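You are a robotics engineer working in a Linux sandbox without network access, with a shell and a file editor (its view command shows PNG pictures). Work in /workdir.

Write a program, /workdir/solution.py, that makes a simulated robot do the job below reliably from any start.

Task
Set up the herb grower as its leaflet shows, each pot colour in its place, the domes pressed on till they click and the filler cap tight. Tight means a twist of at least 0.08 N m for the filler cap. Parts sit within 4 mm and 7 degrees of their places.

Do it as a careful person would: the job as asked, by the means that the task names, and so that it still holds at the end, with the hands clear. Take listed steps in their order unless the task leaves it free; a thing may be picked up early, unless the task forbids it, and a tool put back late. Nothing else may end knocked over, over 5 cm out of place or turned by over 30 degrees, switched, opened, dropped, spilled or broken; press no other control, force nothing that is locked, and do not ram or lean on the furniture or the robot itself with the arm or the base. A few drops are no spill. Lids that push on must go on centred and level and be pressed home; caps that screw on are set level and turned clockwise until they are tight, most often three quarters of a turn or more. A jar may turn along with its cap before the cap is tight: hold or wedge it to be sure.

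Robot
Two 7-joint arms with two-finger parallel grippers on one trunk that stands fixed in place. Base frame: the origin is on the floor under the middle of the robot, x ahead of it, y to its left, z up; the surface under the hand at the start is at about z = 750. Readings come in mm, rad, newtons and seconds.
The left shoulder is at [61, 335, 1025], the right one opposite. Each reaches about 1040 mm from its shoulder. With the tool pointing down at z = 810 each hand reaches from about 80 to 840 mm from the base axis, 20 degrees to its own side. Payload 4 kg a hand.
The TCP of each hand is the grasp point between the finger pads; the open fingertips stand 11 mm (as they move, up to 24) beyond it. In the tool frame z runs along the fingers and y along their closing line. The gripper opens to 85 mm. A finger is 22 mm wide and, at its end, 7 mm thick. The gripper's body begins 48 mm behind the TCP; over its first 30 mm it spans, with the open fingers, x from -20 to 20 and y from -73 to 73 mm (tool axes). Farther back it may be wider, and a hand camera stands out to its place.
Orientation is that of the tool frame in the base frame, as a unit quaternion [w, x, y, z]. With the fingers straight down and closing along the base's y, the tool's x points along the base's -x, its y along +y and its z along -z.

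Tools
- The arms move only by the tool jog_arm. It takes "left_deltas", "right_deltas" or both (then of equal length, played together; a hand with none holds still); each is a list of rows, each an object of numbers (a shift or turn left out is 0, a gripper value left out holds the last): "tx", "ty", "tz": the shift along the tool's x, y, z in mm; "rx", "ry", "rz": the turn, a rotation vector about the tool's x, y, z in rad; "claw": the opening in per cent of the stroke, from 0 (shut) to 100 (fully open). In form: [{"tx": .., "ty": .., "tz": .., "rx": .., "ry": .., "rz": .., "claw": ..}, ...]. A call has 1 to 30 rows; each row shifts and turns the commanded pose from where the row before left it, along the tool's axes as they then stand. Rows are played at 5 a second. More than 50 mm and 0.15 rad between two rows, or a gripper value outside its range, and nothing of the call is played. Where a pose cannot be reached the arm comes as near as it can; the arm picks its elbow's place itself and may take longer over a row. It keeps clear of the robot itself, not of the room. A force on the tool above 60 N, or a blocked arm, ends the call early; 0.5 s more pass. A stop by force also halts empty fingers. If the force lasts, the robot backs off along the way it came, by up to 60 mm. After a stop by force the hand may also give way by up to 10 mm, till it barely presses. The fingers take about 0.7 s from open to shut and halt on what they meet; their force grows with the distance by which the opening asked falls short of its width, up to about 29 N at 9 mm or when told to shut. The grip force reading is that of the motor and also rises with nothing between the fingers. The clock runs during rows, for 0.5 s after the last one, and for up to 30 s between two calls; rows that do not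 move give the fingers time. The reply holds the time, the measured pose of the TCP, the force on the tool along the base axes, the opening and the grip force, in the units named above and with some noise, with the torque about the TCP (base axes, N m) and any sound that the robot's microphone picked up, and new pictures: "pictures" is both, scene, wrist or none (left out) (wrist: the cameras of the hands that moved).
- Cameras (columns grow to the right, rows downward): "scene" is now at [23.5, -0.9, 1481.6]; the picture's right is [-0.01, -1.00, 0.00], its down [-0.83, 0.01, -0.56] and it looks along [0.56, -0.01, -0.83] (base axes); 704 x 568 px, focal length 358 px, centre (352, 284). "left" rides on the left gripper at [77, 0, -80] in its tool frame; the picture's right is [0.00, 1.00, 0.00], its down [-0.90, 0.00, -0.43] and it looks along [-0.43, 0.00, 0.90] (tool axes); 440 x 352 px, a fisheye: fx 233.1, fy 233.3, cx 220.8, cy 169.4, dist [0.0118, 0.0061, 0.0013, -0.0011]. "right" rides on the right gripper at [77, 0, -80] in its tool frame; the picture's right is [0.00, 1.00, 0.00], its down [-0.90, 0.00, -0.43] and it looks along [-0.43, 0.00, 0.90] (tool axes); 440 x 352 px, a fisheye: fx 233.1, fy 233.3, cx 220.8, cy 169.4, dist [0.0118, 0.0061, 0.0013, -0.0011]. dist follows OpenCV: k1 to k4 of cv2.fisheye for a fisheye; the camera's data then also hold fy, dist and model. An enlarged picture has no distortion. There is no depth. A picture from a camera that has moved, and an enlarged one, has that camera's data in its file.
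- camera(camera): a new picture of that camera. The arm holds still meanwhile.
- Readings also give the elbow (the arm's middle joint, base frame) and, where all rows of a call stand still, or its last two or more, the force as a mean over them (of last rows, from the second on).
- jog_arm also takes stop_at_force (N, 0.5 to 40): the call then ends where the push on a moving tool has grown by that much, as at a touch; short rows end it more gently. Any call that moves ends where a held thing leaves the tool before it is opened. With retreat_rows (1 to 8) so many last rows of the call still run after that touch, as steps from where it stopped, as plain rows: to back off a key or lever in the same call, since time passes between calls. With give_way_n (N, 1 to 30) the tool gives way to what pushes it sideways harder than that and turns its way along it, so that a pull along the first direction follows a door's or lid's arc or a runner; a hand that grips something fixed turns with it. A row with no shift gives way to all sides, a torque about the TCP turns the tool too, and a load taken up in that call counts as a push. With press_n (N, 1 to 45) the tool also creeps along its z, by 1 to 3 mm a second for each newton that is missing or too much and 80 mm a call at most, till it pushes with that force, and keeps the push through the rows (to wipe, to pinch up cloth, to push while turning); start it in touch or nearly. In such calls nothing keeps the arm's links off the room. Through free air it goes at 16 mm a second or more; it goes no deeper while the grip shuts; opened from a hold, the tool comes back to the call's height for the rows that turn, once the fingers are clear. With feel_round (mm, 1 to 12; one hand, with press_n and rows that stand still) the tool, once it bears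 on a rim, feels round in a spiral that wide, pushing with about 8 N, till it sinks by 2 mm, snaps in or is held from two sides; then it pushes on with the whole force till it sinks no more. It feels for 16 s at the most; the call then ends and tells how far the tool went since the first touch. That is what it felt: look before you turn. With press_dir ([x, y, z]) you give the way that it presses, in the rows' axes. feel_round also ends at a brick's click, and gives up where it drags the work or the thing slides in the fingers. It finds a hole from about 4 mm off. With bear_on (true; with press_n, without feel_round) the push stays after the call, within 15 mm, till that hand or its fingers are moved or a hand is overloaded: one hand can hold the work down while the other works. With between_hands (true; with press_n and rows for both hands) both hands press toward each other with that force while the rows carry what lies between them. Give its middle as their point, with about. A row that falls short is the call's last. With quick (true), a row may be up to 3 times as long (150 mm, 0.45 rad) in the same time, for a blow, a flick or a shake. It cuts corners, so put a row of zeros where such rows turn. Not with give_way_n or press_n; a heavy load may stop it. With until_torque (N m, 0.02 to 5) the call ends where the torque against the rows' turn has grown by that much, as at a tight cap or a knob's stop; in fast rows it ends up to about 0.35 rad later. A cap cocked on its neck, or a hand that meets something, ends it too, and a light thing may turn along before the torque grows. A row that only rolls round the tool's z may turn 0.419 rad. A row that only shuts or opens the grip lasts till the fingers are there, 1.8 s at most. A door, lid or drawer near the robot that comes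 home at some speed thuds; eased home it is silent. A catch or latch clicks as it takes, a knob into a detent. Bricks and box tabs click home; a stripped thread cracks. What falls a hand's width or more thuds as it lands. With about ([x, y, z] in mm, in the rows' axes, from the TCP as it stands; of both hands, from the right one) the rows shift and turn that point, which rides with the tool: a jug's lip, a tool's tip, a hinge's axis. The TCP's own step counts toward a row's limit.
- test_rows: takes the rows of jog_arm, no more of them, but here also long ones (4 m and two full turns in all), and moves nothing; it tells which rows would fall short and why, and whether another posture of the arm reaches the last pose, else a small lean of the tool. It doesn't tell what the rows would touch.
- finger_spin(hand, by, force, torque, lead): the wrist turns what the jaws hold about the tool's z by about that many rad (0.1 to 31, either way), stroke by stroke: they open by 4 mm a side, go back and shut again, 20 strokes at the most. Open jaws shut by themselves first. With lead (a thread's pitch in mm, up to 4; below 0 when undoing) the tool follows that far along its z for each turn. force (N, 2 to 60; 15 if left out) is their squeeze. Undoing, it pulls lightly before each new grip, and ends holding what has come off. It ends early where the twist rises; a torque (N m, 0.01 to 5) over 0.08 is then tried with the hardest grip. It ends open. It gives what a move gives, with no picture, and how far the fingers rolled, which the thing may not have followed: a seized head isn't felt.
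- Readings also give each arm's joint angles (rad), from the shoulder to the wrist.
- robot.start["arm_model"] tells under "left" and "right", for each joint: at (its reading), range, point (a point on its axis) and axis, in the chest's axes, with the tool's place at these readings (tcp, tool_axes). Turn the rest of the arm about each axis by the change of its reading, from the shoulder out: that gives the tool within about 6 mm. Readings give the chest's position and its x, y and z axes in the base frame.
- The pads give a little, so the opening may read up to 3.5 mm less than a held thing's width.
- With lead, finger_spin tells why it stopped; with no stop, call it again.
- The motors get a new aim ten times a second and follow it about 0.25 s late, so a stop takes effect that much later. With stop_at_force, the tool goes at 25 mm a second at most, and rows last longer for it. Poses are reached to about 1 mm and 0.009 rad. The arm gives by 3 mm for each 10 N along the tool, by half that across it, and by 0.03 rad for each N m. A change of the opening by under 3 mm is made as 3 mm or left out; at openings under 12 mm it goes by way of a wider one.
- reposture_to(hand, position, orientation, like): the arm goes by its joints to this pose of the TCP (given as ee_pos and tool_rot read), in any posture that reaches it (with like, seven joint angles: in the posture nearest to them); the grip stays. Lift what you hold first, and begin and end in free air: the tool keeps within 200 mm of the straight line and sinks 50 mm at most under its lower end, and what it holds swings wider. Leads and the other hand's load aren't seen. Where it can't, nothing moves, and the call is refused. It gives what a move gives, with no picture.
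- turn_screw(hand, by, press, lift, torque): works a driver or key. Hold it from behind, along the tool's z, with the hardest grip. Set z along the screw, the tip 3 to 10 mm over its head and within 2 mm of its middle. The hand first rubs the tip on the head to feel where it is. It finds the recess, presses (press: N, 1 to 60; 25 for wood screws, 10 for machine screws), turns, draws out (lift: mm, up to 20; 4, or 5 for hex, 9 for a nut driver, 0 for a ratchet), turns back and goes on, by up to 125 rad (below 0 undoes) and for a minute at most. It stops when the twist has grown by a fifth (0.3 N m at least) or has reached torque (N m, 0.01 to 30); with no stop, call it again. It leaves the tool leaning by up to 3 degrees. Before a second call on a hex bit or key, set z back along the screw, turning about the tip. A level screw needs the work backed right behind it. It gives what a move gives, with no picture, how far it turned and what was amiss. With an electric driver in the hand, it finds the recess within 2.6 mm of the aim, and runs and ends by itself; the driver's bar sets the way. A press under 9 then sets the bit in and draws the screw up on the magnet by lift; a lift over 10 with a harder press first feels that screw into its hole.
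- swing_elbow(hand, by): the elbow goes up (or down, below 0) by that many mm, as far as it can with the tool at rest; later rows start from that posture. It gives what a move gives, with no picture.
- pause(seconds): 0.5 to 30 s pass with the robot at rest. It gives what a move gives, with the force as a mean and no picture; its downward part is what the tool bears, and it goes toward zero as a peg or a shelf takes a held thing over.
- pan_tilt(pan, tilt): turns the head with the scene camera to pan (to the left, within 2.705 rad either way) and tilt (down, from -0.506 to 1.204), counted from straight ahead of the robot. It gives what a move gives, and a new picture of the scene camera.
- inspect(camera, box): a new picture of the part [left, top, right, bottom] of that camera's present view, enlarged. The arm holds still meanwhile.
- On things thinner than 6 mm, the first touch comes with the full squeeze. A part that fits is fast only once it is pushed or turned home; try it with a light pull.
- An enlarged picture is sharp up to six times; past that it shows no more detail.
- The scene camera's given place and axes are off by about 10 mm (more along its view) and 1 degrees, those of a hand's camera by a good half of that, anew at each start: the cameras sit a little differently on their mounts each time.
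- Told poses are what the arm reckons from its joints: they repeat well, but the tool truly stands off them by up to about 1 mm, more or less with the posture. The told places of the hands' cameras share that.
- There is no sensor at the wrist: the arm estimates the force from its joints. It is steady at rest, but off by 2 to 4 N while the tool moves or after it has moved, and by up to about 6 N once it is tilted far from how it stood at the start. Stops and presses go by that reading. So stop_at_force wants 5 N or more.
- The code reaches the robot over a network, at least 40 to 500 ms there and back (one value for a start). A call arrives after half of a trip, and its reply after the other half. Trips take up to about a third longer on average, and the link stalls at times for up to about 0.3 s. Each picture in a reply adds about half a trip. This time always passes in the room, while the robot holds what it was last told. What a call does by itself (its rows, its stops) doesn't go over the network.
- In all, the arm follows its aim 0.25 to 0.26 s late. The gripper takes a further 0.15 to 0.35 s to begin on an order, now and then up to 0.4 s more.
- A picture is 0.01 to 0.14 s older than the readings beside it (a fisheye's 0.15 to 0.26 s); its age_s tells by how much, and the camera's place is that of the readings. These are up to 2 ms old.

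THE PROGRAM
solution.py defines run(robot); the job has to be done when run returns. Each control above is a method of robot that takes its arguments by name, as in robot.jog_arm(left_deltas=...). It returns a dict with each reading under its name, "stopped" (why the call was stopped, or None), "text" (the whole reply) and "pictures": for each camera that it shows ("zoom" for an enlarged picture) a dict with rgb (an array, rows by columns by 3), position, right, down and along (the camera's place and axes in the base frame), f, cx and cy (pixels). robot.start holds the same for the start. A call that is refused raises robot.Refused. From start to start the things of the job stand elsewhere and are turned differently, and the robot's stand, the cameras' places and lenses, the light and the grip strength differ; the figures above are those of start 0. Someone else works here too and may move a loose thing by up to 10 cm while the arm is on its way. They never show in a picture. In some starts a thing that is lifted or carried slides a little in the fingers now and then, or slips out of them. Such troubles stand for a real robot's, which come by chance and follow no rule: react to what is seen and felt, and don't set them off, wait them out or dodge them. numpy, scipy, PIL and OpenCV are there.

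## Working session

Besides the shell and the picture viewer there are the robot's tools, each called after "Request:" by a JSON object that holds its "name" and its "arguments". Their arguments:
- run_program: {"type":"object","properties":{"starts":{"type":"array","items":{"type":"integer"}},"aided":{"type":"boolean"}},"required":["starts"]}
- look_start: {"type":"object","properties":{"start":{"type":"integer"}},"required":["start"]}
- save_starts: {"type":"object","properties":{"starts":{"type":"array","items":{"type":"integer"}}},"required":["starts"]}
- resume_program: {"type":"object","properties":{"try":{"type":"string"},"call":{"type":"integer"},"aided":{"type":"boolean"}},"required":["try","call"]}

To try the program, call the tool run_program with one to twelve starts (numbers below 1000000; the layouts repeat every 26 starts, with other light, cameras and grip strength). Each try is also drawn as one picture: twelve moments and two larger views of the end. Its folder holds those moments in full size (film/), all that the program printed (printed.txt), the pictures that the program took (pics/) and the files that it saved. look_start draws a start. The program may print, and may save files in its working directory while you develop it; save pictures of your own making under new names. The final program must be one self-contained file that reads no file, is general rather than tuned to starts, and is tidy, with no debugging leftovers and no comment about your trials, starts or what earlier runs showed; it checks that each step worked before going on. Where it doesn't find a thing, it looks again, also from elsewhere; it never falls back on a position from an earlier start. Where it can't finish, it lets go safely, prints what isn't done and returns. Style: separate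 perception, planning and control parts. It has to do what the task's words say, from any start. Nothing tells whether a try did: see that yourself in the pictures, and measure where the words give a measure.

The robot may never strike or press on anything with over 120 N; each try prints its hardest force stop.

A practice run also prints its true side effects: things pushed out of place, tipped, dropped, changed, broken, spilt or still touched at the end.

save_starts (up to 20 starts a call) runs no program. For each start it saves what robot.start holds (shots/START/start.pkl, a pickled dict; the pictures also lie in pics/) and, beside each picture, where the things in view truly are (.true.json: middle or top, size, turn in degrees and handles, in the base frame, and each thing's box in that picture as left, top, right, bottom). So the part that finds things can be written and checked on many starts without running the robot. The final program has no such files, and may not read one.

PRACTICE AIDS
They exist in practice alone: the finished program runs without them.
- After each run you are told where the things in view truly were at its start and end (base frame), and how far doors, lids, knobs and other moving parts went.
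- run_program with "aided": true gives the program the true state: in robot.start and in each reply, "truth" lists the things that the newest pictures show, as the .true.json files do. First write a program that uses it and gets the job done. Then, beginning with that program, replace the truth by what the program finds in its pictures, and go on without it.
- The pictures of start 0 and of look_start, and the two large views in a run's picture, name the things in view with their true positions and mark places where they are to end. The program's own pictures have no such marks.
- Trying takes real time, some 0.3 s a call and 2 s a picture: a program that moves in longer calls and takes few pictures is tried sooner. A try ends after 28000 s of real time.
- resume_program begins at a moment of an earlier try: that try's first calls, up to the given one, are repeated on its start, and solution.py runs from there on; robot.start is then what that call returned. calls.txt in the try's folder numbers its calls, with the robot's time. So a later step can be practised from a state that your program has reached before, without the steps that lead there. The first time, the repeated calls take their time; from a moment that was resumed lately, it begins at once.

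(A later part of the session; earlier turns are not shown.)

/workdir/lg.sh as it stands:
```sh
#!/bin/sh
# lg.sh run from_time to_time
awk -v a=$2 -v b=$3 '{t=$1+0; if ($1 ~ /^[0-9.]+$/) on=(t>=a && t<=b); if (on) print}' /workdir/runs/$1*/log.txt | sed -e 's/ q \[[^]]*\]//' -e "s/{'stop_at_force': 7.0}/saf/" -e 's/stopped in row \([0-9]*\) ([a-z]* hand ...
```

Request:
{"name": "run_program", "arguments": {"starts": [104,106,108,110,111,114,120,124], "aided": true}}

```text
start 104: the program ran to its end; ended at 344 s after 171 calls; force stops 0; side effects: none; picture: runs/038_start104/film.png
truly, at the start (base frame, mm): pot deck middle [414.0, 255.0, 765.0], turned -14.0 degrees; green net pot middle [599.0, 135.0, 776.0], turned -18.0 degrees; seedling plug middle [547.0, -246.0, 777.0], turned 148.0 degrees; purple net pot middle [682.0, 129.0, 776.0], turned -7.0 degrees; seedling plug middle [403.0, -474.0, 777.0], turned -170.0 degrees; yellow net pot middle [854.0, 265.0, 776.0], turned -109.0 degrees; seedling plug middle [592.0, -415.0, 777.0], turned 96.0 degrees; yellow net pot middle [585.0, 465.0, 776.0], turned -14.0 degrees; seedling plug middle [449.0, -86.0, 777.0], turned 153.0 degrees; green net pot middle [869.0, 354.0, 776.0], turned 63.0 degrees; seedling plug middle [378.0, -119.0, 777.0], turned 121.0 degrees; level float middle [822.0, -299.0, 790.0], turned 27.0 degrees; lamp pole middle [582.0, 403.0, 756.0], turned -88.0 degrees; grow lamp middle [642.0, -292.0, 766.0], turned -90.0 degrees; grow dome middle [715.0, -57.0, 768.0], turned -101.0 degrees; grow dome middle [437.0, -24.0, 768.0], turned -133.0 degrees
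truly, at the end (base frame, mm): pot deck middle [566.0, -40.0, 827.0], turned -90.0 degrees; green net pot middle [601.0, 34.0, 810.0], turned -15.0 degrees; seedling plug middle [547.0, -246.0, 777.0], turned 148.0 degrees; purple net pot middle [682.0, 129.0, 776.0], turned -7.0 degrees; seedling plug middle [403.0, -474.0, 777.0], turned -170.0 degrees; yellow net pot middle [854.0, 265.0, 776.0], turned -109.0 degrees; seedling plug middle [592.0, -415.0, 777.0], turned 96.0 degrees; yellow net pot middle [585.0, 465.0, 776.0], turned -14.0 degrees; seedling plug middle [449.0, -86.0, 777.0], turned 153.0 degrees; green net pot middle [869.0, 354.0, 776.0], turned 63.0 degrees; seedling plug middle [378.0, -119.0, 777.0], turned 121.0 degrees; level float middle [822.0, -299.0, 790.0], turned 27.0 degrees; lamp pole middle [582.0, 403.0, 756.0], turned -88.0 degrees; grow lamp middle [642.0, -292.0, 766.0], turned -90.0 degrees; grow dome middle [715.0, -57.0, 768.0], turned -101.0 degrees; grow dome middle [437.0, -24.0, 768.0], turned -133.0 degrees
front 192.0
put green pot [ 233. -196.  776.] t 173
mounted green pot t 227
put dome [ 222. -353.  769.] t 276
mounted dome t 339

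start 106: the program ran to its end; ended at 431 s after 207 calls; force stops 0; side effects: none; picture: runs/038_start106/film.png
truly, at the start (base frame, mm): pot deck middle [410.0, 187.0, 765.0], turned -94.0 degrees; green net pot middle [882.0, 346.0, 776.0], turned -122.0 degrees; seedling plug middle [395.0, -414.0, 777.0], turned 109.0 degrees; purple net pot middle [543.0, 178.0, 776.0], turned 162.0 degrees; seedling plug middle [659.0, -458.0, 777.0], turned -155.0 degrees; yellow net pot middle [725.0, -116.0, 776.0], turned 160.0 degrees; seedling plug middle [862.0, -359.0, 777.0], turned -136.0 degrees; yellow net pot middle [682.0, 185.0, 776.0], turned -46.0 degrees; seedling plug middle [350.0, -500.0, 777.0], turned -35.0 degrees; green net pot middle [757.0, 316.0, 776.0], turned 119.0 degrees; seedling plug middle [699.0, -207.0, 777.0], turned -94.0 degrees; level float middle [581.0, -397.0, 790.0], turned -45.0 degrees; lamp pole middle [505.0, 374.0, 756.0], turned -106.0 degrees; grow lamp middle [689.0, -331.0, 766.0], turned -92.0 degrees; grow dome middle [375.0, -61.0, 768.0], turned -67.0 degrees; grow dome middle [358.0, -194.0, 768.0], turned 180.0 degrees
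truly, at the end (base frame, mm): pot deck middle [566.0, -90.0, 827.0], turned -90.0 degrees; green net pot middle [882.0, 346.0, 776.0], turned -122.0 degrees; seedling plug middle [395.0, -414.0, 777.0], turned 109.0 degrees; purple net pot middle [543.0, 178.0, 776.0], turned 162.0 degrees; seedling plug middle [659.0, -458.0, 777.0], turned -155.0 degrees; yellow net pot middle [725.0, -116.0, 776.0], turned 160.0 degrees; seedling plug middle [862.0, -359.0, 777.0], turned -136.0 degrees; yellow net pot middle [682.0, 185.0, 776.0], turned -46.0 degrees; seedling plug middle [350.0, -500.0, 777.0], turned -35.0 degrees; green net pot middle [600.0, -14.0, 810.0], turned -58.0 degrees; seedling plug middle [699.0, -207.0, 777.0], turned -94.0 degrees; level float middle [581.0, -397.0, 790.0], turned -45.0 degrees; lamp pole middle [505.0, 374.0, 756.0], turned -106.0 degrees; grow lamp middle [689.0, -331.0, 766.0], turned -92.0 degrees; grow dome middle [600.0, -14.0, 847.0], turned -78.0 degrees; grow dome middle [358.0, -194.0, 768.0], turned 180.0 degrees
front 196.0
put green pot [236. 148. 776.] t 176
mounted green pot t 240
put dome [ 227. -437.  769.] t 281
mounted dome t 427

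start 108: the program ran to its end; ended at 340 s after 188 calls; force stops 0; side effects: none; picture: runs/038_start108/film.png
truly, at the start (base frame, mm): pot deck middle [456.0, 227.0, 765.0], turned 163.0 degrees; green net pot middle [565.0, 435.0, 776.0], turned -87.0 degrees; seedling plug middle [831.0, -477.0, 777.0], turned -72.0 degrees; purple net pot middle [881.0, 241.0, 776.0], turned -69.0 degrees; seedling plug middle [416.0, -532.0, 777.0], turned 174.0 degrees; yellow net pot middle [708.0, -130.0, 776.0], turned 154.0 degrees; seedling plug middle [426.0, -47.0, 777.0], turned 11.0 degrees; yellow net pot middle [722.0, 316.0, 776.0], turned 72.0 degrees; seedling plug middle [364.0, -254.0, 777.0], turned 63.0 degrees; green net pot middle [717.0, 138.0, 776.0], turned 11.0 degrees; seedling plug middle [437.0, -168.0, 777.0], turned -136.0 degrees; level float middle [464.0, -613.0, 790.0], turned -39.0 degrees; lamp pole middle [565.0, 362.0, 756.0], turned -89.0 degrees; grow lamp middle [694.0, -355.0, 766.0], turned -90.0 degrees; grow dome middle [645.0, -547.0, 768.0], turned -72.0 degrees; grow dome middle [572.0, -363.0, 768.0], turned 164.0 degrees
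truly, at the end (base frame, mm): pot deck middle [564.0, -91.0, 827.0], turned -90.0 degrees; green net pot middle [565.0, 435.0, 776.0], turned -87.0 degrees; seedling plug middle [831.0, -477.0, 777.0], turned -72.0 degrees; purple net pot middle [881.0, 241.0, 776.0], turned -69.0 degrees; seedling plug middle [416.0, -532.0, 777.0], turned 174.0 degrees; yellow net pot middle [708.0, -130.0, 776.0], turned 154.0 degrees; seedling plug middle [426.0, -47.0, 777.0], turned 11.0 degrees; yellow net pot middle [722.0, 316.0, 776.0], turned 72.0 degrees; seedling plug middle [364.0, -254.0, 777.0], turned 63.0 degrees; green net pot middle [598.0, -17.0, 810.0], turned 15.0 degrees; seedling plug middle [437.0, -168.0, 777.0], turned -136.0 degrees; level float middle [464.0, -613.0, 790.0], turned -39.0 degrees; lamp pole middle [565.0, 362.0, 756.0], turned -89.0 degrees; grow lamp middle [694.0, -355.0, 766.0], turned -90.0 degrees; grow dome middle [645.0, -547.0, 768.0], turned -72.0 degrees; grow dome middle [598.0, -17.0, 847.0], turned -177.0 degrees
front 196.0
put green pot [ 239. -161.  776.] t 158
mounted green pot t 222
put dome [ 227. -320.  768.] t 280
mounted dome t 336

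start 110: the program ran to its end; ended at 363 s after 186 calls; force stops 0; side effects: none; picture: runs/038_start110/film.png
truly, at the start (base frame, mm): pot deck middle [498.0, 254.0, 765.0], turned -85.0 degrees; green net pot middle [745.0, 478.0, 776.0], turned -29.0 degrees; seedling plug middle [444.0, -90.0, 777.0], turned -131.0 degrees; purple net pot middle [368.0, 415.0, 776.0], turned 84.0 degrees; seedling plug middle [352.0, -139.0, 777.0], turned -4.0 degrees; yellow net pot middle [709.0, -120.0, 776.0], turned 169.0 degrees; seedling plug middle [329.0, -207.0, 777.0], turned -72.0 degrees; yellow net pot middle [647.0, 478.0, 776.0], turned 81.0 degrees; seedling plug middle [340.0, -366.0, 777.0], turned -11.0 degrees; green net pot middle [717.0, 59.0, 776.0], turned 55.0 degrees; seedling plug middle [576.0, -489.0, 777.0], turned 176.0 degrees; level float middle [385.0, -442.0, 790.0], turned 138.0 degrees; lamp pole middle [521.0, 414.0, 756.0], turned -87.0 degrees; grow lamp middle [737.0, -435.0, 766.0], turned -78.0 degrees; grow dome middle [440.0, -13.0, 768.0], turned 169.0 degrees; grow dome middle [407.0, -315.0, 768.0], turned 71.0 degrees
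truly, at the end (base frame, mm): pot deck middle [565.0, -39.0, 827.0], turned -90.0 degrees; green net pot middle [599.0, 37.0, 810.0], turned 135.0 degrees; seedling plug middle [444.0, -90.0, 777.0], turned -131.0 degrees; purple net pot middle [368.0, 415.0, 776.0], turned 84.0 degrees; seedling plug middle [352.0, -139.0, 777.0], turned -4.0 degrees; yellow net pot middle [709.0, -120.0, 776.0], turned 169.0 degrees; seedling plug middle [329.0, -207.0, 777.0], turned -72.0 degrees; yellow net pot middle [647.0, 478.0, 776.0], turned 81.0 degrees; seedling plug middle [340.0, -366.0, 777.0], turned -11.0 degrees; green net pot middle [717.0, 59.0, 776.0], turned 55.0 degrees; seedling plug middle [576.0, -489.0, 777.0], turned 176.0 degrees; level float middle [385.0, -442.0, 790.0], turned 138.0 degrees; lamp pole middle [521.0, 414.0, 756.0], turned -87.0 degrees; grow lamp middle [737.0, -435.0, 766.0], turned -78.0 degrees; grow dome middle [599.0, 37.0, 847.0], turned -83.0 degrees; grow dome middle [407.0, -315.0, 768.0], turned 71.0 degrees
front 188.0
put green pot [222. 470. 775.] t 187
mounted green pot t 240
put dome [229. 103. 769.] t 290
mounted dome t 354

start 111: the program ran to its end; ended at 444 s after 198 calls; force stops 0; side effects: none; picture: runs/038_start111/film.png
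truly, at the start (base frame, mm): pot deck middle [441.0, 307.0, 765.0], turned 86.0 degrees; green net pot middle [820.0, 530.0, 776.0], turned -41.0 degrees; seedling plug middle [558.0, -184.0, 777.0], turned 22.0 degrees; purple net pot middle [712.0, 176.0, 776.0], turned 27.0 degrees; seedling plug middle [577.0, -400.0, 777.0], turned 151.0 degrees; yellow net pot middle [699.0, 317.0, 776.0], turned -161.0 degrees; seedling plug middle [600.0, -233.0, 777.0], turned 17.0 degrees; yellow net pot middle [622.0, 506.0, 776.0], turned 97.0 degrees; seedling plug middle [374.0, -365.0, 777.0], turned -180.0 degrees; green net pot middle [736.0, 11.0, 776.0], turned -78.0 degrees; seedling plug middle [426.0, -195.0, 777.0], turned 125.0 degrees; level float middle [334.0, -187.0, 790.0], turned -21.0 degrees; lamp pole middle [690.0, 446.0, 756.0], turned -88.0 degrees; grow lamp middle [701.0, -257.0, 766.0], turned -93.0 degrees; grow dome middle [721.0, -88.0, 768.0], turned -105.0 degrees; grow dome middle [434.0, -69.0, 768.0], turned 168.0 degrees
truly, at the end (base frame, mm): pot deck middle [565.0, 10.0, 827.0], turned -90.0 degrees; green net pot middle [820.0, 530.0, 776.0], turned -41.0 degrees; seedling plug middle [558.0, -184.0, 777.0], turned 22.0 degrees; purple net pot middle [712.0, 176.0, 776.0], turned 27.0 degrees; seedling plug middle [577.0, -400.0, 777.0], turned 151.0 degrees; yellow net pot middle [699.0, 317.0, 776.0], turned -161.0 degrees; seedling plug middle [600.0, -233.0, 777.0], turned 17.0 degrees; yellow net pot middle [622.0, 506.0, 776.0], turned 97.0 degrees; seedling plug middle [374.0, -365.0, 777.0], turned -180.0 degrees; green net pot middle [601.0, 84.0, 810.0], turned 138.0 degrees; seedling plug middle [426.0, -195.0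, 777.0], turned 125.0 degrees; level float middle [334.0, -187.0, 790.0], turned -21.0 degrees; lamp pole middle [690.0, 446.0, 756.0], turned -88.0 degrees; grow lamp middle [701.0, -257.0, 766.0], turned -93.0 degrees; grow dome middle [721.0, -88.0, 768.0], turned -105.0 degrees; grow dome middle [601.0, 84.0, 847.0], turned -103.0 degrees
147 Looking again: the pot deck left the fingers.
front 208.0
put green pot [239.  51. 775.] t 237
mounted green pot t 300
put dome [252.  39. 769.] t 358
mounted dome t 439

start 114: the program ran to its end; ended at 337 s after 171 calls; force stops 0; side effects: none; picture: runs/038_start114/film.png
truly, at the start (base frame, mm): pot deck middle [562.0, 322.0, 765.0], turned -11.0 degrees; green net pot middle [824.0, 197.0, 776.0], turned 119.0 degrees; seedling plug middle [435.0, -292.0, 777.0], turned -125.0 degrees; purple net pot middle [878.0, 350.0, 776.0], turned 151.0 degrees; seedling plug middle [412.0, -450.0, 777.0], turned 142.0 degrees; yellow net pot middle [802.0, -81.0, 776.0], turned 94.0 degrees; seedling plug middle [465.0, -367.0, 777.0], turned -10.0 degrees; yellow net pot middle [451.0, 163.0, 776.0], turned 39.0 degrees; seedling plug middle [527.0, -44.0, 777.0], turned 161.0 degrees; green net pot middle [824.0, 46.0, 776.0], turned 54.0 degrees; seedling plug middle [701.0, -413.0, 777.0], turned -11.0 degrees; level float middle [527.0, -392.0, 790.0], turned -23.0 degrees; lamp pole middle [621.0, 480.0, 756.0], turned -79.0 degrees; grow lamp middle [775.0, -268.0, 766.0], turned -85.0 degrees; grow dome middle [496.0, 37.0, 768.0], turned -50.0 degrees; grow dome middle [430.0, -73.0, 768.0], turned 122.0 degrees
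truly, at the end (base frame, mm): pot deck middle [666.0, 10.0, 827.0], turned -90.0 degrees; green net pot middle [824.0, 197.0, 776.0], turned 119.0 degrees; seedling plug middle [435.0, -292.0, 777.0], turned -125.0 degrees; purple net pot middle [878.0, 350.0, 776.0], turned 151.0 degrees; seedling plug middle [412.0, -450.0, 777.0], turned 142.0 degrees; yellow net pot middle [802.0, -81.0, 776.0], turned 94.0 degrees; seedling plug middle [465.0, -367.0, 777.0], turned -10.0 degrees; yellow net pot middle [451.0, 163.0, 776.0], turned 39.0 degrees; seedling plug middle [527.0, -44.0, 777.0], turned 161.0 degrees; green net pot middle [700.0, 85.0, 810.0], turned 26.0 degrees; seedling plug middle [701.0, -413.0, 777.0], turned -11.0 degrees; level float middle [527.0, -392.0, 790.0], turned -23.0 degrees; lamp pole middle [621.0, 480.0, 756.0], turned -79.0 degrees; grow lamp middle [775.0, -268.0, 766.0], turned -85.0 degrees; grow dome middle [496.0, 37.0, 768.0], turned -50.0 degrees; grow dome middle [430.0, -73.0, 768.0], turned 122.0 degrees
front 300.0
put green pot [ 344. -227.  776.] t 167
mounted green pot t 224
put dome [ 334. -172.  768.] t 264
mounted dome t 332

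start 120: the program ran to its end; ended at 893 s after 500 calls; force stops 0; side effects: none; picture: runs/038_start120/film.png
truly, at the start (base frame, mm): pot deck middle [594.0, 291.0, 765.0], turned 81.0 degrees; green net pot middle [842.0, 286.0, 776.0], turned -96.0 degrees; seedling plug middle [493.0, -169.0, 777.0], turned 65.0 degrees; purple net pot middle [923.0, 381.0, 776.0], turned 65.0 degrees; seedling plug middle [432.0, -480.0, 777.0], turned 46.0 degrees; yellow net pot middle [740.0, 173.0, 776.0], turned -175.0 degrees; seedling plug middle [451.0, -428.0, 777.0], turned -112.0 degrees; yellow net pot middle [811.0, 518.0, 776.0], turned 88.0 degrees; seedling plug middle [630.0, -303.0, 777.0], turned -139.0 degrees; green net pot middle [840.0, 394.0, 776.0], turned 137.0 degrees; seedling plug middle [624.0, -202.0, 777.0], turned 82.0 degrees; level float middle [689.0, -457.0, 790.0], turned 70.0 degrees; lamp pole middle [559.0, 497.0, 756.0], turned -85.0 degrees; grow lamp middle [732.0, -230.0, 766.0], turned -88.0 degrees; grow dome middle [437.0, 115.0, 768.0], turned -131.0 degrees; grow dome middle [749.0, 70.0, 768.0], turned 0.0 degrees
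truly, at the end (base frame, mm): pot deck middle [614.0, 9.0, 827.0], turned -90.0 degrees; green net pot middle [650.0, 83.0, 810.0], turned -45.0 degrees; seedling plug middle [493.0, -169.0, 777.0], turned 65.0 degrees; purple net pot middle [923.0, 381.0, 776.0], turned 65.0 degrees; seedling plug middle [432.0, -480.0, 777.0], turned 46.0 degrees; yellow net pot middle [740.0, 173.0, 776.0], turned -175.0 degrees; seedling plug middle [451.0, -428.0, 777.0], turned -112.0 degrees; yellow net pot middle [811.0, 518.0, 776.0], turned 88.0 degrees; seedling plug middle [630.0, -303.0, 777.0], turned -139.0 degrees; green net pot middle [840.0, 394.0, 776.0], turned 137.0 degrees; seedling plug middle [624.0, -202.0, 777.0], turned 82.0 degrees; level float middle [689.0, -457.0, 790.0], turned 70.0 degrees; lamp pole middle [559.0, 497.0, 756.0], turned -85.0 degrees; grow lamp middle [732.0, -230.0, 766.0], turned -88.0 degrees; grow dome middle [437.0, 115.0, 768.0], turned -131.0 degrees; grow dome middle [749.0, 70.0, 768.0], turned 0.0 degrees
front 240.0
put green pot [ 274. -437.  776.] t 160
219 Looking again: the green pot left the fingers.
656 Putting the green pot back: the green pot does not go in.
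mounted green pot t 795
put dome [ 280. -354.  769.] t 831
mounted dome t 889

start 124: the program ran to its end; ended at 407 s after 195 calls; force stops 0; side effects: none; picture: runs/038_start124/film.png
truly, at the start (base frame, mm): pot deck middle [566.0, 233.0, 765.0], turned 157.0 degrees; green net pot middle [662.0, 398.0, 776.0], turned 2.0 degrees; seedling plug middle [610.0, -439.0, 777.0], turned 85.0 degrees; purple net pot middle [540.0, 460.0, 776.0], turned -108.0 degrees; seedling plug middle [396.0, -325.0, 777.0], turned -150.0 degrees; yellow net pot middle [805.0, 253.0, 776.0], turned 61.0 degrees; seedling plug middle [559.0, -436.0, 777.0], turned -160.0 degrees; yellow net pot middle [875.0, 349.0, 776.0], turned -5.0 degrees; seedling plug middle [525.0, -519.0, 761.0], turned 25.0 degrees; green net pot middle [706.0, -7.0, 776.0], turned 62.0 degrees; seedling plug middle [511.0, -181.0, 779.0], turned -60.0 degrees; level float middle [693.0, -502.0, 790.0], turned 89.0 degrees; lamp pole middle [522.0, 398.0, 756.0], turned -92.0 degrees; grow lamp middle [694.0, -305.0, 766.0], turned -90.0 degrees; grow dome middle [301.0, -402.0, 768.0], turned 63.0 degrees; grow dome middle [442.0, 64.0, 768.0], turned -34.0 degrees
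truly, at the end (base frame, mm): pot deck middle [566.0, -40.0, 827.0], turned -90.0 degrees; green net pot middle [601.0, 35.0, 810.0], turned -17.0 degrees; seedling plug middle [610.0, -439.0, 777.0], turned 85.0 degrees; purple net pot middle [540.0, 460.0, 776.0], turned -108.0 degrees; seedling plug middle [396.0, -325.0, 777.0], turned -150.0 degrees; yellow net pot middle [805.0, 253.0, 776.0], turned 61.0 degrees; seedling plug middle [559.0, -436.0, 777.0], turned -160.0 degrees; yellow net pot middle [875.0, 349.0, 776.0], turned -5.0 degrees; seedling plug middle [525.0, -519.0, 761.0], turned 25.0 degrees; green net pot middle [706.0, -7.0, 776.0], turned 62.0 degrees; seedling plug middle [511.0, -182.0, 779.0], turned -60.0 degrees; level float middle [693.0, -502.0, 790.0], turned 89.0 degrees; lamp pole middle [522.0, 398.0, 756.0], turned -92.0 degrees; grow lamp middle [694.0, -305.0, 766.0], turned -90.0 degrees; grow dome middle [301.0, -402.0, 768.0], turned 63.0 degrees; grow dome middle [442.0, 64.0, 768.0], turned -34.0 degrees
126 The pot deck is not where it was.
front 196.0
put green pot [235. 205. 775.] t 229
mounted green pot t 295
put dome [ 227. -217.  768.] t 337
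mounted dome t 402
```

```bash
cd /workdir && ./lg.sh 038_start120 165 420 190 | grep -v "test_rows" | cut -c1-200 | head -110
```

```text
 167.5 #83 l 25 [ 419.4 519.6 1082.2] yaw 0 tilt 10 F [-0.9, -1.4, 2.1] g 56.0 
 172.7 #84 repo l 0 {'position': [420.0, 520.0, 1080.0]} [ 420.5 520.3 1079.9] yaw 0 tilt 10 F [0.1, 0.0, -0.7] g 56.0 
 177.5 #86 r 21 [ 362.5 -421. 863.3] yaw 135 tilt 20 F [-0.1, -1.5, 3.2] g 85.2 
 177.5 notice [87] 1.2s green pot [ 273.3 -439.1 775.5] 0.93; plug [ 451.4 -427.5 777. ] 0.88
 180.7 #89 r 6 [ 354. -412.5 1003.1] yaw 135 tilt 20 F [1.6, -0.9, 0.5] g 85.2 
 180.7 notice [90] 1.5s plug [ 431.6 -480. 777. ] 0.95; plug [ 450.8 -428. 777. ] 0.95; green pot [ 273. -438.7 775.5] 0.91; dome [ 385.2 -301.7 768.5] 0.82
 180.7 plan green pot [ 273. -438.7 775.5] 1.6s cost 2.5 side -1 pick [ 277.1 -442.9 809.3] yaw -45 tilt -30 gap 71 drop 6.0 -> seat [649. 79.8 843.8] yaw -90 tilt -30
 189.5 #92 r 25 [ 277.3 -441. 867.4] yaw -30 tilt 0 F [-0.2, -0.8, 0.7] g 85.2 
 189.5 notice [93] 1.0s green pot [ 273.9 -437.9 775.5] 0.90
 195.1 #95 r 19 [ 274.2 -437.5 859. ] yaw 90 tilt -0 F [-1.0, -1.5, 0.8] g 85.2 
 198.0 #98 r 11 [ 273.8 -505.2 823. ] yaw 90 tilt 55 F [-0.4, 0.1, 2.4] g 85.2 
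 198.0 study [93, 96, 99] 4.7s green pot [ 273.9 -437.9 775.5] -> [ 273.7 -438.4 775.5] tilt 0 bottom 750.0 0.88 true-err [-0.3 -0.4 -0.5] tilt 0 yaw -170.0
 198.0 plan green pot [ 273.7 -438.4 775.5] 1.2s cost 2.5 side -1 pick [ 278. -440.8 809.3] yaw -30 tilt -25 gap 71 drop 6.0 -> seat [647.9 80.9 843.9] yaw -102 tilt -25
 209.2 #101 r 23 [ 278.2 -441.2 839. ] yaw -30 tilt -25 F [0.4, -0.7, 1.8] g 71.2 
 209.2 fit 102 green pot q 0.94 moved [0.1 0.6 0. ] [ 0. -0. -0.] true-err [-0.2 0.2 -0.5] tilt 0 yaw -170.0
 211.5 #103 r 8 {'stop_at_force': 7} [ 278.2 -440.6 808.9] yaw -30 tilt -25 F [0.8, 0.1, 1.8] g 71.2 
 213.2 #104 r 1 [ 278.3 -440.9 809.6] yaw -30 tilt -25 F [0.3, 0.3, 1.6] g 40.0 
 218.8 #106 r 30 [506.9 -21.5 900. ] yaw -88 tilt -22 F [0.7, -1.6, -1.5] g 8.0 {'heard': 'thud'} S25 (right hand): the held thing left the tool 
 218.8 >> Looking again: the green pot left the fingers.
 219.9 #107 r 3 [506.5 -21.6 940.5] yaw -88 tilt -22 F [0.7, -0.5, 1.8] g 0.0 
 221.6 #109 r 5 [582.2 -21.3 895.6] yaw -90 tilt 0 F [-0.2, 1.6, 2.7] g 85.2 
 221.6 fit 110 pot deck q 0.90 moved [ 1.2 -0. -0. ] [-0. -0. -0.1] true-err [0.4 0.8 0. ] tilt 0 yaw -90.0
 221.6 fit 110 green pot q 0.23 moved [-1. 2.5 1.8] [-0.3 -0.2 0. ] 
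 226.2 #112 r 19 [552.3 -46.5 886.3] yaw 30 tilt 25 F [0.5, 0.4, 0.2] g 85.2 
 226.2 fit 113 pot deck q 0.75 moved [-0.3 -0.7 0. ] [-0. -0. 0.] true-err [0.1 0.1 0. ] tilt 0 yaw -90.0
 226.2 fit 113 green pot q 0.12 moved [-0. -1.1 -1.1] [ 0. -0. -0.] 
 230.9 #115 r 19 [507.5 -82.5 967.3] yaw -90 tilt -0 F [0.6, -0.5, 1.0] g 85.2 
 230.9 notice [116] 0.4s dome [436.5 114.5 768.5] 0.90; plug [ 492.7 -169.3 777. ] 0.87; dome [459.7 9.8 768.5] 0.85; green pot [499. -6.7 768.7] tilt 77 0.82
 235.1 #118 r 15 [ 418.9 -519.8 1080.2] yaw 0 tilt 10 F [-0.5, 0.3, 1.4] g 85.2 
 238.7 #120 l 15 [ 596.3 10.4 1003.9] yaw -0 tilt 20 F [0.4, -0.2, 2.3] g 84.8 
 238.7 fit 121 pot deck q 0.96 moved [-0.1 0.9 0. ] [ 0. -0. -0.] true-err [0. 1. 0.] tilt 0 yaw -90.0
 241.3 #123 l 7 [497.8 10.6 962.1] yaw 0 tilt 55 F [1.6, 2.3, 1.3] g 84.8 
 241.3 fit 124 pot deck q 0.90 moved [ 0.2 -0.1 0. ] [ 0. 0. -0.] true-err [0.2 0.9 0. ] tilt 0 yaw -90.0
 246.2 #126 l 16 [616. 128.2 961.9] yaw -90 tilt 55 F [-1.2, 0.8, 2.6] g 84.8 
 246.2 fit 127 pot deck q 0.92 moved [-1.2 -1.1 0. ] [-0. -0. -0.] true-err [-1. -0.2 0. ] tilt 0 yaw -90.0
 246.2 notice [121, 124, 127] 5.0s lamp pole [558.6 496.8 756. ] tilt 90 0.96
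 plug [ 431.6 -480. 777. ] 0.95
 lamp [ 731.4 -230.6 765.9] 0.95
 plug [ 450.8 -428. 777. ] 0.95
 rack [ 555.3 -287.1 762.5] 0.93
 dome [748.8 69.9 768.5] 0.91
 dome [436.5 114.5 768.5] 0.90
 plug [ 630.5 -302.9 777. ] 0.88
 dome [ 708.9 -390.5 768.5] 0.86
 level float [ 689.4 -456.3 790. ] 0.84
 dome [ 385.2 -301.7 768.5] 0.82
 plug [ 490.8 -170.7 777. ] 0.82
 plug [ 623.2 -202.9 777. ] 0.79
 dome [459. 10.8 768.5] 0.75
 green pot [498.3 -5.9 768.7] tilt 77 0.74
 purple pot [923.2 380.5 775.5] 0.73
 dome [ 584.6 -643.3 769. ] tilt 90 0.68
 yellow pot [740.2 171.6 775.5] 0.66
 yellow pot [809.5 518.3 775.5] 0.65
 dome [ 587.9 -736.5 769. ] tilt 90 0.53
 lamp pole [834.7 37.7 756. ] tilt 90 0.52
 255.2 #129 l 16 [ 430.6 500.2 1151.7] yaw -0 tilt 25 F [0.1, -0.1, -1.6] g 84.8 
 257.7 #132 l 9 [ 719.9 500.1 1150.4] yaw -0 tilt 25 F [2.4, -0.7, 0.3] g 84.8 
 260.3 #135 l 9 [ 721.1 210.2 1150.3] yaw 0 tilt 25 F [-1.1, 0.1, 1.5] g 84.8 
 262.9 #138 l 9 [ 429.8 209.8 1149.3] yaw 0 tilt 25 F [0.6, 0.7, 2.2] g 84.8 
 262.9 notice [130, 133, 136, 139] 12.1s lamp pole [558.6 497.1 756. ] tilt 90 0.96
 plug [ 431.6 -480. 777. ] 0.95
 lamp [ 731.4 -230.6 765.9] 0.95
 plug [ 450.8 -428. 777. ] 0.95
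 rack [ 555.3 -287.1 762.5] 0.93
 dome [748.5 70.4 768.5] 0.90
 plug [ 630.5 -302.9 777. ] 0.88
 dome [ 708.9 -390.5 768.5] 0.86
 level float [ 689.4 -456.3 790. ] 0.84
 dome [ 385.2 -301.7 768.5] 0.82
 plug [ 490.8 -170.7 777. ] 0.82
 plug [ 623.2 -202.9 777. ] 0.79
 dome [436.1 116.2 768.5] 0.79
 dome [459. 10.8 768.5] 0.75
 green pot [839.8 393.7 775.5] 0.75
 green pot [498.3 -5.9 768.7] tilt 77 0.74
 purple pot [923.3 380.7 775.5] 0.73
 dome [ 584.6 -643.3 769. ] tilt 90 0.68
 yellow pot [809.1 517. 775.5] 0.63
 yellow pot [740.2 173.8 775.5] 0.62
 lamp pole [642. 748.3 756. ] tilt 90 0.55
 green pot [517.2 757.5 768.7] tilt 77 0.53
 dome [ 587.9 -736.5 769. ] tilt 90 0.53
 277.6 #141 l 10 [ 420.7 520.2 1080.8] yaw -0 tilt 10 F [3.1, -0.2, -0.1] g 84.8 
 279.2 #143 r 4 [ 430.8 -500. 1149.6] yaw -0 tilt 25 F [0.0, -1.1, -0.7] g 85.2 
 281.8 #146 r 9 [ 719.6 -499.6 1150.2] yaw -0 tilt 25 F [-1.4, -1.8, 0.1] g 85.2 
 284.5 #149 r 9 [ 719.9 -209.9 1149.8] yaw 0 tilt 25 F [-1.1, -2.4, 0.9] g 85.2 
 287.1 #152 r 9 [ 430.2 -209.2 1150.2] yaw -0 tilt 25 F [-0.3, -2.1, 0.0] g 85.2 
 287.1 notice [144, 147, 150, 153] 13.3s lamp pole [558.6 497.1 756. ] tilt 90 0.96
 lamp [ 732.3 -230.2 765.9] 0.95
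 rack [ 555.2 -287. 762.5] 0.93
 dome [ 386.1 -300.8 768.5] 0.93
 plug [ 623.5 -201.6 777. ] 0.93
 plug [ 451.4 -427.6 777. ] 0.91
 plug [ 630.5 -303. 777. ] 0.90
 dome [748.5 70.4 768.5] 0.90
 plug [ 432.2 -479.7 777. ] 0.88
 dome [ 708.6 -390.9 768.5] 0.88
 plug [ 492.5 -169.2 777. ] 0.87
 level float [ 688.9 -456.5 790. ] 0.84
 filler cap [ 479.6 -231.1 757. ] 0.83
 dome [ 584.8 -721.2 768.5] 0.82
 dome [436.1 116.2 768.5] 0.79
 dome [459. 10.8 768.5] 0.75
 green pot [839.8 393.7 775.5] 0.75
 green pot [498.3 -5.9 768.7] tilt 77 0.74
 purple pot [923.3 380.7 775.5] 0.73
 yellow pot [809.1 517. 775.5] 0.63
 yellow pot [740.2 173.8 775.5] 0.62
 lamp pole [642. 748.3 756. ] tilt 90 0.55
```

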